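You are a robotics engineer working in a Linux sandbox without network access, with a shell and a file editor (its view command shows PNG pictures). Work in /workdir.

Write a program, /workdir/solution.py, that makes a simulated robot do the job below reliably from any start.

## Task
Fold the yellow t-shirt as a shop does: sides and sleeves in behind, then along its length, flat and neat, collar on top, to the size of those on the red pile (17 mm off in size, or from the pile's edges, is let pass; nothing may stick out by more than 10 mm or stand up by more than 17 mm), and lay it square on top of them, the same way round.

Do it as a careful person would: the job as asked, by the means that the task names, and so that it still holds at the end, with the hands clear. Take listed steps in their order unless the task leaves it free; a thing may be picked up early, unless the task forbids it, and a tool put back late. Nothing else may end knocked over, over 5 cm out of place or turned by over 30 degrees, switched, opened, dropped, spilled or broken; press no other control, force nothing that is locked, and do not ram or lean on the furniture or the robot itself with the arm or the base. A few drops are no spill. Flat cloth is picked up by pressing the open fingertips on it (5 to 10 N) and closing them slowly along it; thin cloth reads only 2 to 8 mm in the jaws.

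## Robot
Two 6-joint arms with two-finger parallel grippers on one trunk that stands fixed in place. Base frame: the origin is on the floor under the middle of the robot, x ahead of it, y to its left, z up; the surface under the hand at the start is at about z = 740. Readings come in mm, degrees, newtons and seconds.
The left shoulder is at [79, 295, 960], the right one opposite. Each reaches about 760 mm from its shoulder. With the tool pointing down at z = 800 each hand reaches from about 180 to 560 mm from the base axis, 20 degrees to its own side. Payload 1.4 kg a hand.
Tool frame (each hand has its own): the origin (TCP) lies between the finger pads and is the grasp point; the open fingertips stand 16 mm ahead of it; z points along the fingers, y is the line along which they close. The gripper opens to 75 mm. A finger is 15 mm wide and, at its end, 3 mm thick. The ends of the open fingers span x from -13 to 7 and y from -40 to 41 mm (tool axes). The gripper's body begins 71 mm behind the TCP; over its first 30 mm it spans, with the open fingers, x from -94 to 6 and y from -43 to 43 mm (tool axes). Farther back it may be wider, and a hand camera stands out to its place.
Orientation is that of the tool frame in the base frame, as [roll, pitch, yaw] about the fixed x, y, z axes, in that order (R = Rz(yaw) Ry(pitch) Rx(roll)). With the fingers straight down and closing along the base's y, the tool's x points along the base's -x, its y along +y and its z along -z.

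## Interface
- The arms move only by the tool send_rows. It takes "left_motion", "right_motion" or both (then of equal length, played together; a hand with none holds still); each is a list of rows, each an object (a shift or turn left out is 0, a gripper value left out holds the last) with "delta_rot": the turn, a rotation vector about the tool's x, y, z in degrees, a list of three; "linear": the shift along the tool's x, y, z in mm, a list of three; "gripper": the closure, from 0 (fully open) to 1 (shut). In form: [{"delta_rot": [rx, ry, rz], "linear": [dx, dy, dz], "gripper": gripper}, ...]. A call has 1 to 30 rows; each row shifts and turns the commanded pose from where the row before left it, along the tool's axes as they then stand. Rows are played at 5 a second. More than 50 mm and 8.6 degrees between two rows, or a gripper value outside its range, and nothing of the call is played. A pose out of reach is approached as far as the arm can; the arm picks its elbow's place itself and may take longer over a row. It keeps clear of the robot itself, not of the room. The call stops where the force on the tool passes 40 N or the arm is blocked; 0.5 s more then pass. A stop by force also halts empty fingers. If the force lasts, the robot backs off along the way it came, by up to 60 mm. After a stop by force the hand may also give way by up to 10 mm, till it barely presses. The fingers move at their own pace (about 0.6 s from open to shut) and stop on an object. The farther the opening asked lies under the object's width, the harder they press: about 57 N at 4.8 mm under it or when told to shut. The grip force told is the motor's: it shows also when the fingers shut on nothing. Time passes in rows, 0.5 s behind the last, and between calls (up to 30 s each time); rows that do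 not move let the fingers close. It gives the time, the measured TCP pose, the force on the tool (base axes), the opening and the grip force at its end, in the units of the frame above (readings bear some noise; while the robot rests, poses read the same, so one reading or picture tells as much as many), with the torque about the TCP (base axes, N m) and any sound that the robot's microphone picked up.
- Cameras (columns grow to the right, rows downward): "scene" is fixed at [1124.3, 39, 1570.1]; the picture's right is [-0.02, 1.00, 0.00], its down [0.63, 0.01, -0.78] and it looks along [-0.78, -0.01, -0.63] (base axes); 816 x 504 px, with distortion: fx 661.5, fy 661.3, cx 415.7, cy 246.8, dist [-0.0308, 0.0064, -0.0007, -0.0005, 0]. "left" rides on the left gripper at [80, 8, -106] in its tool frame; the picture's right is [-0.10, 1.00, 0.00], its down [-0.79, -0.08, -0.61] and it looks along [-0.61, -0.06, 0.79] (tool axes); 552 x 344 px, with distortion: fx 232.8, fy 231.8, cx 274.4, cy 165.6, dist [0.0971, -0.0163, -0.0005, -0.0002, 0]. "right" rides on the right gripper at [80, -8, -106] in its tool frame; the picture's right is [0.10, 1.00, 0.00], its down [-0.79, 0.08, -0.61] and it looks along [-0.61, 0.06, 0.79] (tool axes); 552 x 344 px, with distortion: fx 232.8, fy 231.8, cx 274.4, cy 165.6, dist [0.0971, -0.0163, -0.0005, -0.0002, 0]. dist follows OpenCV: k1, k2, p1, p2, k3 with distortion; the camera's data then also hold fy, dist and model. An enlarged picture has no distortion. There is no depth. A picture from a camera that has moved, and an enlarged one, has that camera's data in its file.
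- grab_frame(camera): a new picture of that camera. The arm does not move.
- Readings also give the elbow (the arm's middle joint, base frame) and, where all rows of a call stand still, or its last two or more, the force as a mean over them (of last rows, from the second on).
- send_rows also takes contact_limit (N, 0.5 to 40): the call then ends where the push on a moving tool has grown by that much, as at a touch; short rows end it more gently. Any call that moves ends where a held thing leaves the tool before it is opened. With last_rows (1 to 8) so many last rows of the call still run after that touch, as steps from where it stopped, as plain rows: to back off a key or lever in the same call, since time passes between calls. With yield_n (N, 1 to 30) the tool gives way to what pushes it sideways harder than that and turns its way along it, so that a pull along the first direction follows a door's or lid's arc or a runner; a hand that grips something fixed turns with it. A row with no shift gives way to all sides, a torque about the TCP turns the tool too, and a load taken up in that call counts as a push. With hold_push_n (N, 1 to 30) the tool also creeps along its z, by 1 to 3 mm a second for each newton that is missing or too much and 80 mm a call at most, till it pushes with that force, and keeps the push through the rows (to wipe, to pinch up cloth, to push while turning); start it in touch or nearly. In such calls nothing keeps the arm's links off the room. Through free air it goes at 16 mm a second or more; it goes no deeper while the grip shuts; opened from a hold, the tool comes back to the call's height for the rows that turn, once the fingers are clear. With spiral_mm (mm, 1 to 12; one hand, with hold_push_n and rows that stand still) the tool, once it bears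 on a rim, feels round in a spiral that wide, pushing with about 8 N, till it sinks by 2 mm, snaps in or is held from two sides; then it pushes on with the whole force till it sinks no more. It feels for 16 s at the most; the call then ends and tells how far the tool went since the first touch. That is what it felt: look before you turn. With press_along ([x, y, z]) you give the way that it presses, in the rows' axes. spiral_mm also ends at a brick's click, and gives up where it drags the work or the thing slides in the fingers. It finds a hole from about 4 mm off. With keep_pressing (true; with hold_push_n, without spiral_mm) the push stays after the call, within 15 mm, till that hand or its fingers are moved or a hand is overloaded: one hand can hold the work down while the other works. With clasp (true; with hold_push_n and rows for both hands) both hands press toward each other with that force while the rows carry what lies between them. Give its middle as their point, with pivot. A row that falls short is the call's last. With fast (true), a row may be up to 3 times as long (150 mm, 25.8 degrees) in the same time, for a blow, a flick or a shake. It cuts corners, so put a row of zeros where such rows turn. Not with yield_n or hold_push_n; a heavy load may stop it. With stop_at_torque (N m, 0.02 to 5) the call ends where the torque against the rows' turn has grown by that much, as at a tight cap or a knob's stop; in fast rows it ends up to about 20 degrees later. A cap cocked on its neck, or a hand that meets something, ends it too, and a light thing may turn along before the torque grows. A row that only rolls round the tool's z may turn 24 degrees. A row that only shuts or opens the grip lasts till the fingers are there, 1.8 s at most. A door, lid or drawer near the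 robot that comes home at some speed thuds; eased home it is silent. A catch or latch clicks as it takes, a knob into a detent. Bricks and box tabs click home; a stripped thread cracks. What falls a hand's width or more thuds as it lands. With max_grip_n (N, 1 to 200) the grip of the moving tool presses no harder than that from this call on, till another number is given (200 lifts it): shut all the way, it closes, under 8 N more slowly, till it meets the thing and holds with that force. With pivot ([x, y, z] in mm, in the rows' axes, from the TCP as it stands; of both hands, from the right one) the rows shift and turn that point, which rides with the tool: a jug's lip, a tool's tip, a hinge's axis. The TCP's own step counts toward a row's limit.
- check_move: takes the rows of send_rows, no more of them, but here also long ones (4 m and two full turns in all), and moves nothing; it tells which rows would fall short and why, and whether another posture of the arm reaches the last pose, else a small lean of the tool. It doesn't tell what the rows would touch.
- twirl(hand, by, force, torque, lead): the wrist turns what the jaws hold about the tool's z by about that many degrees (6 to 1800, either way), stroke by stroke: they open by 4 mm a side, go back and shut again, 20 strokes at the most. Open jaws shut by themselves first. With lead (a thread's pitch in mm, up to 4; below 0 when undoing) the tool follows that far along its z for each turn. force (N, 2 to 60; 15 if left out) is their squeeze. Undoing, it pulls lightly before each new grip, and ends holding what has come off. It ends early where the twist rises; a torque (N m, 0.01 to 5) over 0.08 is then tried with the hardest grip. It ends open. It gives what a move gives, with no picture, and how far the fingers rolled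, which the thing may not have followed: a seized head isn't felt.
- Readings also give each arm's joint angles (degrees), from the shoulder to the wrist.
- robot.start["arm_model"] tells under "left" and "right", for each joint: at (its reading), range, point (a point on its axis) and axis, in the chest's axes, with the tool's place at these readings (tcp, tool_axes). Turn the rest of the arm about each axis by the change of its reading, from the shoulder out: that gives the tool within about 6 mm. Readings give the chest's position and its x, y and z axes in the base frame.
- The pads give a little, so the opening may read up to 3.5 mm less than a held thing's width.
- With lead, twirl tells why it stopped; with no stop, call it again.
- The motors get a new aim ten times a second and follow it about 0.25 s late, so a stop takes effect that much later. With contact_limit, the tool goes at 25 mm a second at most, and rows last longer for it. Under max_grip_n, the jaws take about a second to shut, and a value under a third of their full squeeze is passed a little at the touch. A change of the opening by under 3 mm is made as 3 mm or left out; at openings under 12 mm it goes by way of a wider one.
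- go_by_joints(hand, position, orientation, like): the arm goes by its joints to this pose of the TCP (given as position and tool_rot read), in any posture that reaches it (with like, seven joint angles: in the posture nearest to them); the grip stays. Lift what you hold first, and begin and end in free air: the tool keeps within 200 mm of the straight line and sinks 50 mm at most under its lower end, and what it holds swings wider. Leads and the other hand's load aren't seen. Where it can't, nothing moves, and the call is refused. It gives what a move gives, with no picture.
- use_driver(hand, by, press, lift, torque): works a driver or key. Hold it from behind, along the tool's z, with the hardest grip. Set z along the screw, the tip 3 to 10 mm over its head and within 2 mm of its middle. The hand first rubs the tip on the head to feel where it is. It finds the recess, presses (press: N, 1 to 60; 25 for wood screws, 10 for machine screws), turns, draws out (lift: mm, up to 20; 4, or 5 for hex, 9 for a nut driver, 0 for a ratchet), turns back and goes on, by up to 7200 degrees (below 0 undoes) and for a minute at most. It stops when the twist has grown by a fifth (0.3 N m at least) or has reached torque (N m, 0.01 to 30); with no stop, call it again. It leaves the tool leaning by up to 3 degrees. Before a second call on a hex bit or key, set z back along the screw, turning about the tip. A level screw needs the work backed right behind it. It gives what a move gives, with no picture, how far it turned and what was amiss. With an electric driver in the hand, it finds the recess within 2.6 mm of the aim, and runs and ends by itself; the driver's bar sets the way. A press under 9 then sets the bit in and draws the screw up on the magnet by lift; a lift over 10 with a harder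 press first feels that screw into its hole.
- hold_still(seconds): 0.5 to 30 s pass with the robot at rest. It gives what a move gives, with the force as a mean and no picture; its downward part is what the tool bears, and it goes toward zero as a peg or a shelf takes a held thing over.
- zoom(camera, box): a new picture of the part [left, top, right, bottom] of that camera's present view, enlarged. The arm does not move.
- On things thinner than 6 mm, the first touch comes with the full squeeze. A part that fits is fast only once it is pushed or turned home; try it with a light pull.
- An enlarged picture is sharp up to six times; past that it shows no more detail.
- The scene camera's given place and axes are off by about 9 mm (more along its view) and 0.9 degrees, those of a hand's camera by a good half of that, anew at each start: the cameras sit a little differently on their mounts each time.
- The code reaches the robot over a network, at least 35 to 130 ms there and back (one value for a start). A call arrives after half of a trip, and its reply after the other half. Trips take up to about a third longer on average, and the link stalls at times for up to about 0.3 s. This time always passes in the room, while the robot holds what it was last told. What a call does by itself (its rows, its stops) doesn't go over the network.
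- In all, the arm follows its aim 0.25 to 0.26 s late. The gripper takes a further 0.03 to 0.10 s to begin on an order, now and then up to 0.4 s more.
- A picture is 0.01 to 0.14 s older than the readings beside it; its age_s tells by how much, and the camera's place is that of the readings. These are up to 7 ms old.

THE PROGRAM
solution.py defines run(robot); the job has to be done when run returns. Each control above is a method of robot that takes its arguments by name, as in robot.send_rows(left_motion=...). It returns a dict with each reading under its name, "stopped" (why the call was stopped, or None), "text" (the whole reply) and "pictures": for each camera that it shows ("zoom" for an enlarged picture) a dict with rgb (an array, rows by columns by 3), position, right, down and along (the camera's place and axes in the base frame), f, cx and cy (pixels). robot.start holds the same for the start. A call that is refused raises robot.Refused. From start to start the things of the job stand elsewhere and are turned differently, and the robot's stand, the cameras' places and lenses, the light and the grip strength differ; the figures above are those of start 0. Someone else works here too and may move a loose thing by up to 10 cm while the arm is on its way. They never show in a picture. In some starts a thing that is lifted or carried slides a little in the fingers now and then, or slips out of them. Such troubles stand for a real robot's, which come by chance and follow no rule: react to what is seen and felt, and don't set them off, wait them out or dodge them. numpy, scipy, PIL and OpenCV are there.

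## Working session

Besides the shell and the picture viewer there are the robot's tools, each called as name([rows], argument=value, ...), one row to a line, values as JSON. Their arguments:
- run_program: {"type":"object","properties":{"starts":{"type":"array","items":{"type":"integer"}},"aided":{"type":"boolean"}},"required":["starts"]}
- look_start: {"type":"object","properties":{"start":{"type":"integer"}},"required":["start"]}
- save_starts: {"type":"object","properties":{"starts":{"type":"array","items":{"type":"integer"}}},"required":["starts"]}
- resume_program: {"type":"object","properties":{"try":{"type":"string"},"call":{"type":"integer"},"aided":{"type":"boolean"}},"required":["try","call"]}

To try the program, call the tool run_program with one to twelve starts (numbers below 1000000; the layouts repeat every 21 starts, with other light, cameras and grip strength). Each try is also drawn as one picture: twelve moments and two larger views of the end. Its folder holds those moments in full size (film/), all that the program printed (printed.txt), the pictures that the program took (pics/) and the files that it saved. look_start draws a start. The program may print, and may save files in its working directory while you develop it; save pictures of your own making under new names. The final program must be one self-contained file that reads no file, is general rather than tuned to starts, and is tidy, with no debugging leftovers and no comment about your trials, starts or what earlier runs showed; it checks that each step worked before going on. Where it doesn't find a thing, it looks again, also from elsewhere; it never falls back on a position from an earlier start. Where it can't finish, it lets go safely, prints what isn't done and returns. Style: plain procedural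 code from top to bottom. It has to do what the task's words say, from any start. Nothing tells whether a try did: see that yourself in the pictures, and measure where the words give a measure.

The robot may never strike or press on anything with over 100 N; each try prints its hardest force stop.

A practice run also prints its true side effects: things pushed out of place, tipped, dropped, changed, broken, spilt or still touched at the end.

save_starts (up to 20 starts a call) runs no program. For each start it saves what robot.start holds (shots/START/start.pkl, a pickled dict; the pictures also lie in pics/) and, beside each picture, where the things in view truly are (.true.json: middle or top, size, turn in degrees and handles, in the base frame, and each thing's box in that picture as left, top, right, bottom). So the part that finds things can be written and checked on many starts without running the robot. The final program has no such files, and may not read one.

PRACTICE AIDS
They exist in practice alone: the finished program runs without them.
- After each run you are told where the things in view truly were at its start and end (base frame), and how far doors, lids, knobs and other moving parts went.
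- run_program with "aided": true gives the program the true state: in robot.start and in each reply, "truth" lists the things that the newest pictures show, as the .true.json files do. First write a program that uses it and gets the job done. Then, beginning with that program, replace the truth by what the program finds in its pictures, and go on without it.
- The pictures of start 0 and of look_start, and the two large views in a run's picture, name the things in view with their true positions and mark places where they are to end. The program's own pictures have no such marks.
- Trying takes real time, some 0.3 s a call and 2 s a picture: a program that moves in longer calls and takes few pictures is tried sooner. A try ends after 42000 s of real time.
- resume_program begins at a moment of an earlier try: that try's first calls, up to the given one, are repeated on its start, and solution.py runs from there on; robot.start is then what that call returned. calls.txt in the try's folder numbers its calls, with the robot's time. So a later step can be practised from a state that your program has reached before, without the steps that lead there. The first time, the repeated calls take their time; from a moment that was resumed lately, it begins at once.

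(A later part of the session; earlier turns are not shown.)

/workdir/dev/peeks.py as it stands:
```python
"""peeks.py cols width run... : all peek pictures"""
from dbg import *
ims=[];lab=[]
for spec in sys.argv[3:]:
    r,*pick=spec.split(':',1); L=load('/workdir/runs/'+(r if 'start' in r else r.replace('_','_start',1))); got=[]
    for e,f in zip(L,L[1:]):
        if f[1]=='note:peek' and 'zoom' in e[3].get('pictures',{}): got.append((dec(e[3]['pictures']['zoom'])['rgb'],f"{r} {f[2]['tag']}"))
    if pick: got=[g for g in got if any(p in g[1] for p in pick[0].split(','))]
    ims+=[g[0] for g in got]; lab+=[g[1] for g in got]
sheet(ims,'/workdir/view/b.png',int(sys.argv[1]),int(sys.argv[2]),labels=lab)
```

View /workdir/view/a.png

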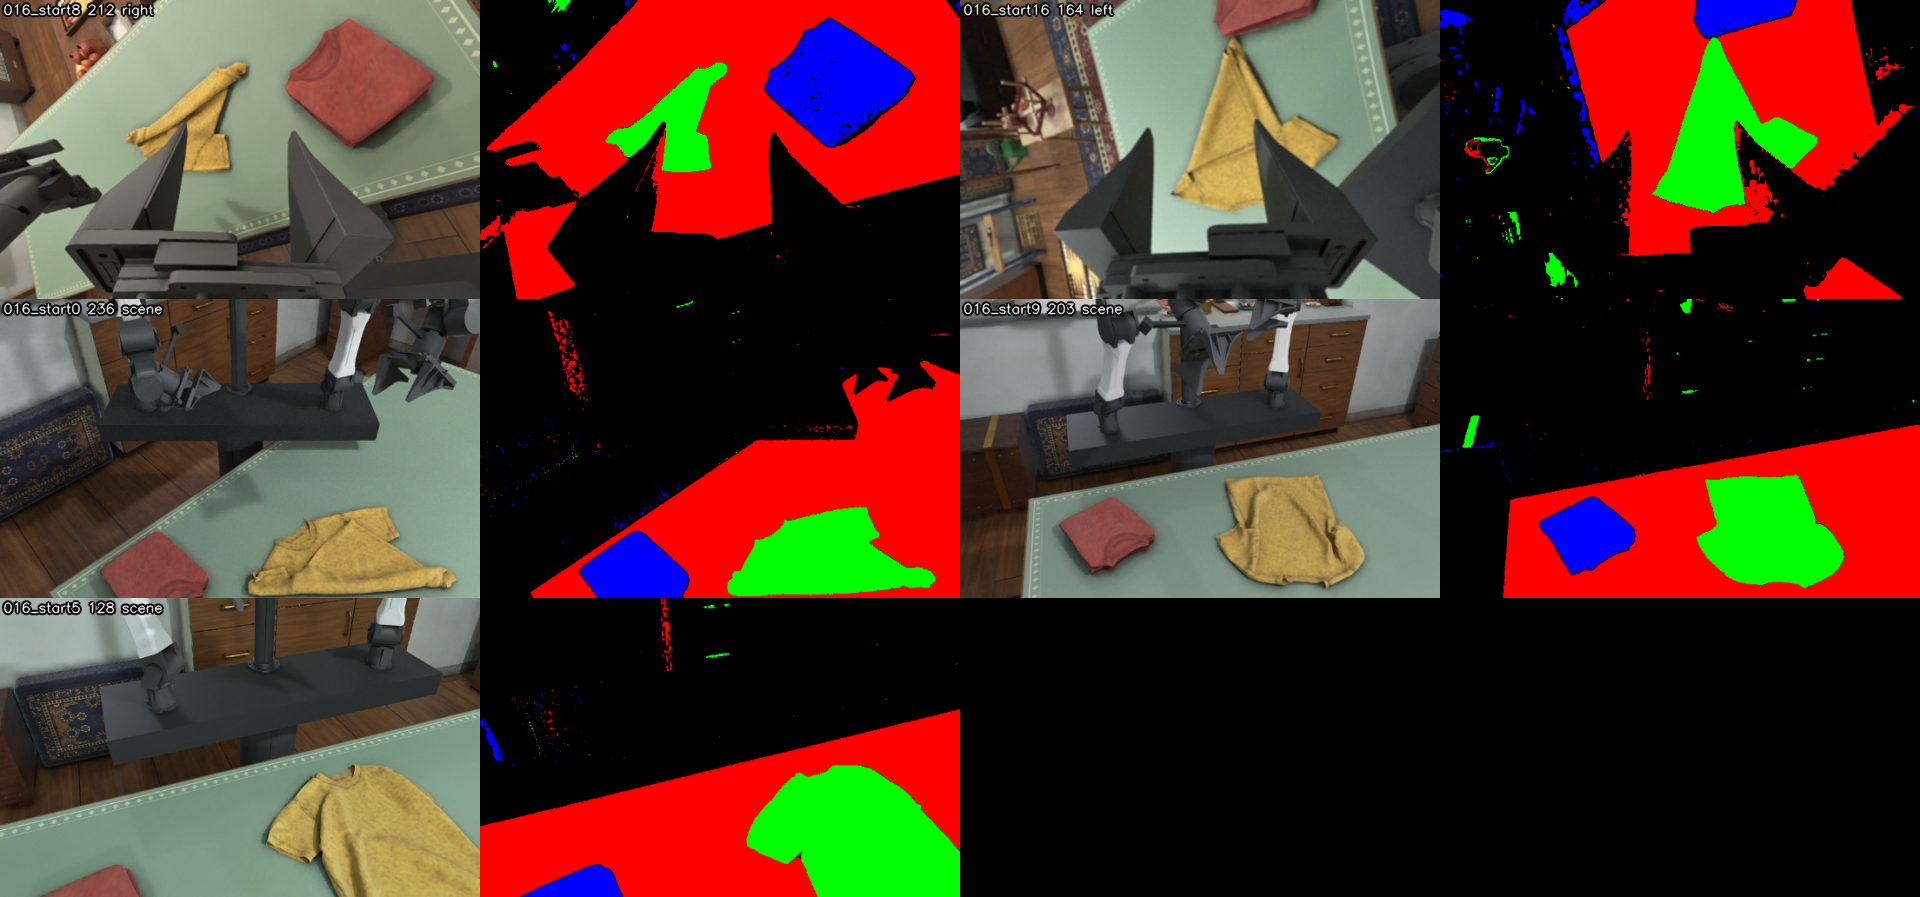

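```bash
cd /workdir/runs; grep -n -A75 "^def run" 012_start12/solution.py | tail -80 | cut -c1-260; grep -a -v "^  #" 012_start12/printed.txt | cut -c1-420 | head -40
```

```text
5:def run(robot):
6-    v=variant(); print('variant',v)
7-    bot,k=resumed(robot,'010_start12',190); pile=bot.pile
8-    shirt=look(bot,'before',k['outline']); pose=np.array([509.3,-182.3,263.7])
9-    edge=straight_edge(shirt,pose,1); line=np.r_[to_table(edge,[0,-192]),edge[2]]
10-    grips=[corner_grip(shirt,to_table(pose,[-189,-201]),14),corner_grip(shirt,to_table(pose,[-430,-155]),14)]
11-    ends=[to_table(line,from_table(line,g[0])*[1,-1]+[0,-4]) for g in grips]
12-    fold_over(bot,pull(bot,grips,ends,18,45),24,35,13,'side')
13-    shirt=look(bot,'side',shirt.outline,7,marks=[g[0] for g in grips]+ends)
14-    strip,size=measure_folded(shirt,np.r_[to_table(pose,[-215,0]),pose[2]]); print('STRIP',strip,size); peek(bot,strip[:2],260,tag='strip')
15-    goal=np.array([465.,-40,220])
16-    slide(bot,plan_slide(bot,strip,goal,[[135,0],[-135,0]],bot.table_z+6,90))
17-    shirt=look(bot,'slid',box_of(goal,size),7,lines=[box_of(goal,size)])
18-    strip,size=measure_folded(shirt,goal); print('STRIP',strip,size); peek(bot,strip[:2],260,tag='slid')
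19-    top=np.r_[to_table(strip,[size[0]/2,0]),strip[2]]; F=FOLDED[0]+5
20-    grips=[corner_grip(shirt,to_table(top,[-20,y]),16,25) for y in (size[1]/2,-size[1]/2)]
21-    ends=[to_table(top,from_table(top,g[0])*[-1,1]+[-2*F+4,0]) for g in grips]
22-    fold_over(bot,pull(bot,grips,ends,22,45),26,30,18,'length')
23-    guess=np.r_[to_table(top,[-333,0]),top[2]+180]
24-    shirt=look(bot,'length',box_of(guess,FOLDED),12,marks=[g[0] for g in grips]+ends,lines=[box_of(guess,FOLDED)])
25-    pack,size=measure_folded(shirt,guess); print('PACK',pack,size); peek(bot,pack[:2],170,tag='pack')
26-    grip,jaws=corner_grip(shirt,to_table(pack,-size/2),20,30); own=from_table(pack,grip)
27-    way=unit(pile.pose[:2]-grip); end=pile.pose[:2]+length(own)*way
28-    xy=np.vstack([grip,between(grip,end,length(end-grip)/35)]); z=np.interp(off_pile(bot,xy),[-20,0,50,130],[pile.top+22,pile.top+25,pile.top+25,bot.table_z+22])
29-    z[-3:]=pile.top+np.array([22,18,14]); z[0]=bot.table_z+15
30-    climb(bot,grip,jaws,at_height(xy,z),np.zeros(len(xy)),36)
31-    box=box_of(pile.pose,pile.size); shirt=look(bot,'on pile',box,52,lines=[box],marks=[end]); peek(bot,np.r_[pile.pose[:2],790],170,tag='on pile')
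32-    centre,wh,ang=cv2.minAreaRect(shirt.outline.astype('f4')); guess=np.r_[centre,bearing(way)-bearing(own)]; guess[2]+=wrap(ang-guess[2],90)
33-    print('ON',guess,wh,things(robot,'red'))
34-    slide(bot,plan_slide(bot,guess,pile.pose,[[0,0]],pile.top+12),2.)
35-    shirt=look(bot,'turned',box,55,lines=[box]); peek(bot,np.r_[pile.pose[:2],790],170,tag='turned')
36-    print('END',things(robot,'red')); pack,size=measure_folded(shirt,pile.pose); print('PLACED',from_table(pile.pose,pack[:2]),pack[2]-pile.pose[2],size)
wall start 23:19:27
variant 0
LOOK before area 115428 {'name': 'yellow t-shirt', 'centre': [507.0, 23.0, 745.0], 'corners': [[598.0, -181.0, 746.0], [653.0, 235.0, 753.0], [402.0, 264.0, 744.0], [334.0, -92.0, 745.0]], 'top_z': 769.0, 'own_corners': [[402.0, 264.0, 744.0], [608.0, 211.0, 746.0], [497.0, -97.0, 754.0], [340.0, -33.0, 741.0]], 'lies_open': 0.76, 'neck': [507.0, -177.0, 742.0]}
  plan right strain 1.1 [335.8   9.  739.5] jaws -66 -> [533.2 -20.9 757.5] back lean 2 side 25
  plan left strain 1.1 [413.8 247.2 740.7] jaws -41 -> [529.1 229.8 757.5] back lean -0 side -0
  got right [ 0.9 -3.9  1.9] 3.8
  got left [ 0.5 -0.4  0.2] 1.9
  laid right [3.3 1.6 8.6]
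  laid left [2.8 2.3 2.8]
  ok True
LOOK side area 62388 {'name': 'yellow t-shirt', 'centre': [503.0, 4.0, 749.0], 'corners': [[546.0, -205.0, 746.0], [635.0, 209.0, 754.0], [469.0, 244.0, 743.0], [398.0, -185.0, 742.0]], 'top_z': 786.0, 'own_corners': [[536.0, 221.0, 763.0], [590.0, 189.0, 746.0], [454.0, -112.0, 754.0], [425.0, -13.0, 765.0]], 'lies_open': 0.52, 'neck': [455.0, -190.0, 742.0]}
STRIP [496.6   2.8 256.3] [397.8 156.2]
  slide strain 1.1119965380511756
  slid right [-4.2  0.2 -1.3] way [ 0.3 -1.   0. ] twist 0.138998341178204 [5.3, 2.4, 0.1]
  slid left [-6.1 -4.9 -4.7] way [ 0.3 -1.   0. ] twist -0.3194850597496097 [-6.6, 5.5, 2.4]
LOOK slid area 75480 {'name': 'yellow t-shirt', 'centre': [469.0, -44.0, 748.0], 'corners': [[381.0, -239.0, 746.0], [694.0, 49.0, 754.0], [576.0, 170.0, 742.0], [277.0, -83.0, 748.0]], 'top_z': 787.0, 'own_corners': [[621.0, 113.0, 764.0], [647.0, 58.0, 746.0], [361.0, -109.0, 754.0], [394.0, -13.0, 766.0]], 'lies_open': 0.52, 'neck': [316.0, -174.0, 742.0]}
STRIP [479.9 -42.4 221.1] [432.5 176.2]
  plan right strain 1.7 [ 384.4 -222.5  740.7] jaws 47 -> [684.3  39.6 761.5] back lean -44 side -9
  plan left strain 1.7 [294.3 -90.1 741.9] jaws -63 -> [565.1 146.6 761.5] back lean 10 side -23
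  got right [-1.4  3.3  0.9] 3.1
  got left [0.  1.9 0.1] 3.6
  laid right [16.5  7.2 41.7]
  laid left [ 1.  -1.5  6.1]
  ok True
LOOK length area 45092 {'name': 'yellow t-shirt', 'centre': [591.0, 62.0, 753.0], 'corners': [[588.0, -77.0, 755.0], [742.0, 74.0, 747.0], [582.0, 215.0, 751.0], [463.0, 45.0, 760.0]], 'top_z': 779.0, 'own_corners': [[627.0, 113.0, 752.0], [652.0, 53.0, 745.0], [625.0, 118.0, 761.0], [537.0, 148.0, 741.0]], 'lies_open': 0.31, 'neck': [671.0, 160.0, 742.0]}
PACK [600.2  68.2 409.1] [243.8 192.1]
  climb right 0.6241922755043812
  got [-2.2  6.8  2.3] 6.1
  laid [6.7 7.7 2.9] 5.0
LOOK on pile area 44024 {'name': 'yellow t-shirt', 'centre': [440.0, -397.0, 787.0], 'corners': [[428.0, -530.0, 797.0], [587.0, -391.0, 768.0], [444.0, -254.0, 757.0], [314.0, -409.0, 795.0]], 'top_z': 814.0, 'own_corners': [[475.0, -348.0, 783.0], [482.0, -391.0, 788.0], [471.0, -340.0, 792.0], [395.0, -315.0, 751.0]], 'lies_open': 0.3, 'neck': [525.0, -311.0, 759.0]}
ON [ 442.3 -410.4   48.8] (245.36154174804688, 208.88021850585938) [{'name': 'folded red t-shirt', 'centre': [447.0, -470.0, 771.0], 'size': [189.0, 229.0, 21.0], 'yaw': -78.0, 'tilt': 0, 'foot_top_z': [761.0, 782.0]}]
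  slide strain 0.12733004339438617
  slid right [ 5.3  2.3 -1.2] way [0.9 0.5 0. ] twist 0.22323795540752492 [-4.9, 1.4, 0.7]
LOOK turned area 42024 {'name': 'yellow t-shirt', 'centre': [441.0, -396.0, 786.0], 'corners': [[428.0, -528.0, 797.0], [589.0, -395.0, 766.0], [447.0, -253.0, 750.0], [315.0, -407.0, 797.0]], 'top_z': 815.0, 'own_corners': [[476.0, -347.0, 778.0], [482.0, -390.0, 787.0], [473.0, -337.0, 785.0], [395.0, -315.0, 750.0]], 'lies_open': 0.29, 'neck': [528.0, -313.0, 759.0]}
END [{'name': 'folded red t-shirt', 'centre': [447.0, -470.0, 771.0], 'size': [189.0, 229.0, 21.0], 'yaw': -78.0, 'tilt': 0, 'foot_top_z': [761.0, 782.0]}]
PLACED [-13.8   0.7] 40.55940012251719 [228.2 194.4]
cpu 7.302226862 23:33:25
                                                                                                                                                                                                                                                                                                                                                                                                                                    
```

```bash
cd /workdir/runs; grep -n -A45 "^def run" 014_start12/solution.py | tail -50 | cut -c1-300; grep -a -v "^  #" 014_start12/printed.txt | cut -c1-330 | head -30; cd ../dev; ./py peeks.py 4 480 014_12; ./py show.py 014 12 cols=4 size=520 res=1.1; ./py - <<'E'
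import cv2,numpy as np
a=cv2.imread('/workdir/view/a.png'); b=cv2.imread('/workdir/view/b.png'); w=max(a.shape[1],b.shape[1])
p=lambda x:np.pad(x,((0,0),(0,w-x.shape[1]),(0,0))); cv2.imwrite('/workdir/view/a.png',np.vstack([p(a),p(b)]))
E
```

```text
5:def run(robot):
6-    bot,k=resumed(robot,'010_start12',190); pile=bot.pile
7-    shirt=look(bot,'before',k['outline']); pose=np.array([509.3,-182.3,263.7])
8-    edge=straight_edge(shirt,pose,1); line=np.r_[to_table(edge,[0,-194]),edge[2]]
9-    grips=[edge_grip(shirt,to_table(pose,[-135,-230]),14),corner_grip(shirt,to_table(pose,[-430,-155]),14)]
10-    ends=[to_table(line,from_table(line,g[0])*[1,-1]+[0,-6]) for g in grips]
11-    fold_over(bot,pull(bot,grips,ends,24,0,1),26,35,16,'side')
12-    shirt=look(bot,'side',shirt.outline,7,marks=[g[0] for g in grips]+ends)
13-    strip,size=measure_folded(shirt,np.r_[to_table(pose,[-215,0]),pose[2]]); print('STRIP',strip,size); peek(bot,strip[:2],260,tag='strip')
14-    goal=np.array([440.,-20,220])
15-    slide(bot,plan_slide(bot,strip,goal,[[135,0],[-135,0]],bot.table_z+4,90))
16-    shirt=look(bot,'slid',box_of(goal,size),7,lines=[box_of(goal,size)])
17-    strip,size=measure_folded(shirt,goal); print('STRIP',strip,size)
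18-    top=np.r_[to_table(strip,[size[0]/2,0]),strip[2]]; F=FOLDED[0]+5
19-    grips=[corner_grip(shirt,to_table(top,[-20,y]),16,25) for y in (size[1]/2,-size[1]/2)]
20-    ends=[to_table(top,from_table(top,g[0])*[-1,1]+[-2*F+30,0]) for g in grips]
21-    fold_over(bot,pull(bot,grips,ends,28,0,1),32,25,22,'length')
22-    guess=np.r_[to_table(top,[-333,0]),top[2]+180]
23-    shirt=look(bot,'length',box_of(guess,FOLDED),12,marks=[g[0] for g in grips]+ends,lines=[box_of(guess,FOLDED)])
24-    pack,size=measure_folded(shirt,guess); print('PACK',pack,size)
25-    box=box_of(pile.pose,pile.size); goal=pile.pose
26-    for lift in (90,160,290):
27-        if lift==90: drag(bot,plan_drag(bot,shirt,pack,size,goal,lift),'drag')
28-        else: relay(bot,shirt,pack,size,goal,lift,f'lift{lift}')
29-        shirt=look(bot,f'lift {lift}',box,54,lines=[box]); peek(bot,np.r_[goal[:2],pile.top+10],190,tag=f'{lift} end')
30-        print('RED',things(robot,'red')); pack,size=measure_folded(shirt,goal); print('PLACED',from_table(goal,pack[:2]),pack[2]-goal[2],size)
wall start 00:17:01
LOOK before area 115296 {'name': 'yellow t-shirt', 'centre': [507.0, 23.0, 745.0], 'corners': [[598.0, -181.0, 746.0], [653.0, 235.0, 753.0], [402.0, 264.0, 744.0], [334.0, -92.0, 745.0]], 'top_z': 769.0, 'own_corners': [[402.0, 264.0, 744.0], [608.0, 211.0, 746.0], [497.0, -97.0, 754.0], [340.0, -33.0, 741.0]], 'lies_open': 0.7
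  plan right strain 0.7 [318.5 -24.3 740.7] jaws 16 -> [533.5 -57.2 763.5] back lean -12 side 9
  plan left strain 0.7 [416.2 247.8 740.7] jaws -46 -> [521.6 231.7 763.5] back lean -15 side -0
  got right [ 2.  -1.3  2.1] 3.1
  got left [0.3 0.1 0.1] 2.1
  laid right [-1.6 -2.9  2.2]
  laid left [-0.   0.5  2.3]
  ok True
LOOK side area 77492 {'name': 'yellow t-shirt', 'centre': [533.0, 22.0, 748.0], 'corners': [[595.0, -176.0, 746.0], [646.0, 239.0, 753.0], [476.0, 260.0, 742.0], [419.0, -151.0, 745.0]], 'top_z': 783.0, 'own_corners': [[534.0, 235.0, 751.0], [602.0, 214.0, 746.0], [491.0, -95.0, 753.0], [521.0, -46.0, 761.0]], 'lies_open': 0.52,
STRIP [536.4  30.5 261.7] [430.4 182. ]
  slide strain 1.0394643472246012
  slid right [-1.  -0.4 -0.3] way [-0.2 -1.   0. ] twist 0.4800467727466924 [0.3, -0.5, 3.8]
  slid left [-4.5  0.9 -3. ] way [-0.2 -1.   0. ] twist -0.2559188320141533 [-3.9, 2.1, 4.5]
LOOK slid area 77308 {'name': 'yellow t-shirt', 'centre': [437.0, -26.0, 748.0], 'corners': [[356.0, -220.0, 747.0], [662.0, 73.0, 754.0], [543.0, 195.0, 742.0], [237.0, -87.0, 744.0]], 'top_z': 780.0, 'own_corners': [[575.0, 138.0, 752.0], [614.0, 82.0, 746.0], [330.0, -90.0, 750.0], [378.0, -67.0, 759.0]], 'lies_open': 0.53, '
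STRIP [446.6 -20.3 222. ] [435.6 180. ]
  plan right strain 2.0 [ 359.4 -203.8  740.7] jaws 50 -> [629.6  39.4 767.5] back lean -45 side -7
  plan left strain 2.0 [257.8 -91.6 740.7] jaws -45 -> [528.8 152.2 767.5] back lean 11 side -22
Traceback (most recent call last):
  File "/workdir/dev/dbg.py", line 82, in run
    try: f(Rec(robot))
         ~^^^^^^^^^^^^
  File "solution.py", line 21, in run
    fold_over(bot,pull(bot,grips,ends,28,0,1),32,25,22,'length')
    ~~~~~~~~~^^^^^^^^^^^^^^^^^^^^^^^^^^^^^^^^^^^^^^^^^^^^^^^^^^^
  File "/workdir/dev/ex.py", line 14, in fold_over
    assert pinch(bot,m.starts,opening); ok=True; w=np.r_[m.way,0]
           ~~~~~^^^^^^^^^^^^^^^^^^^^^^
AssertionError
cpu 4.150233206 00:25:31
```

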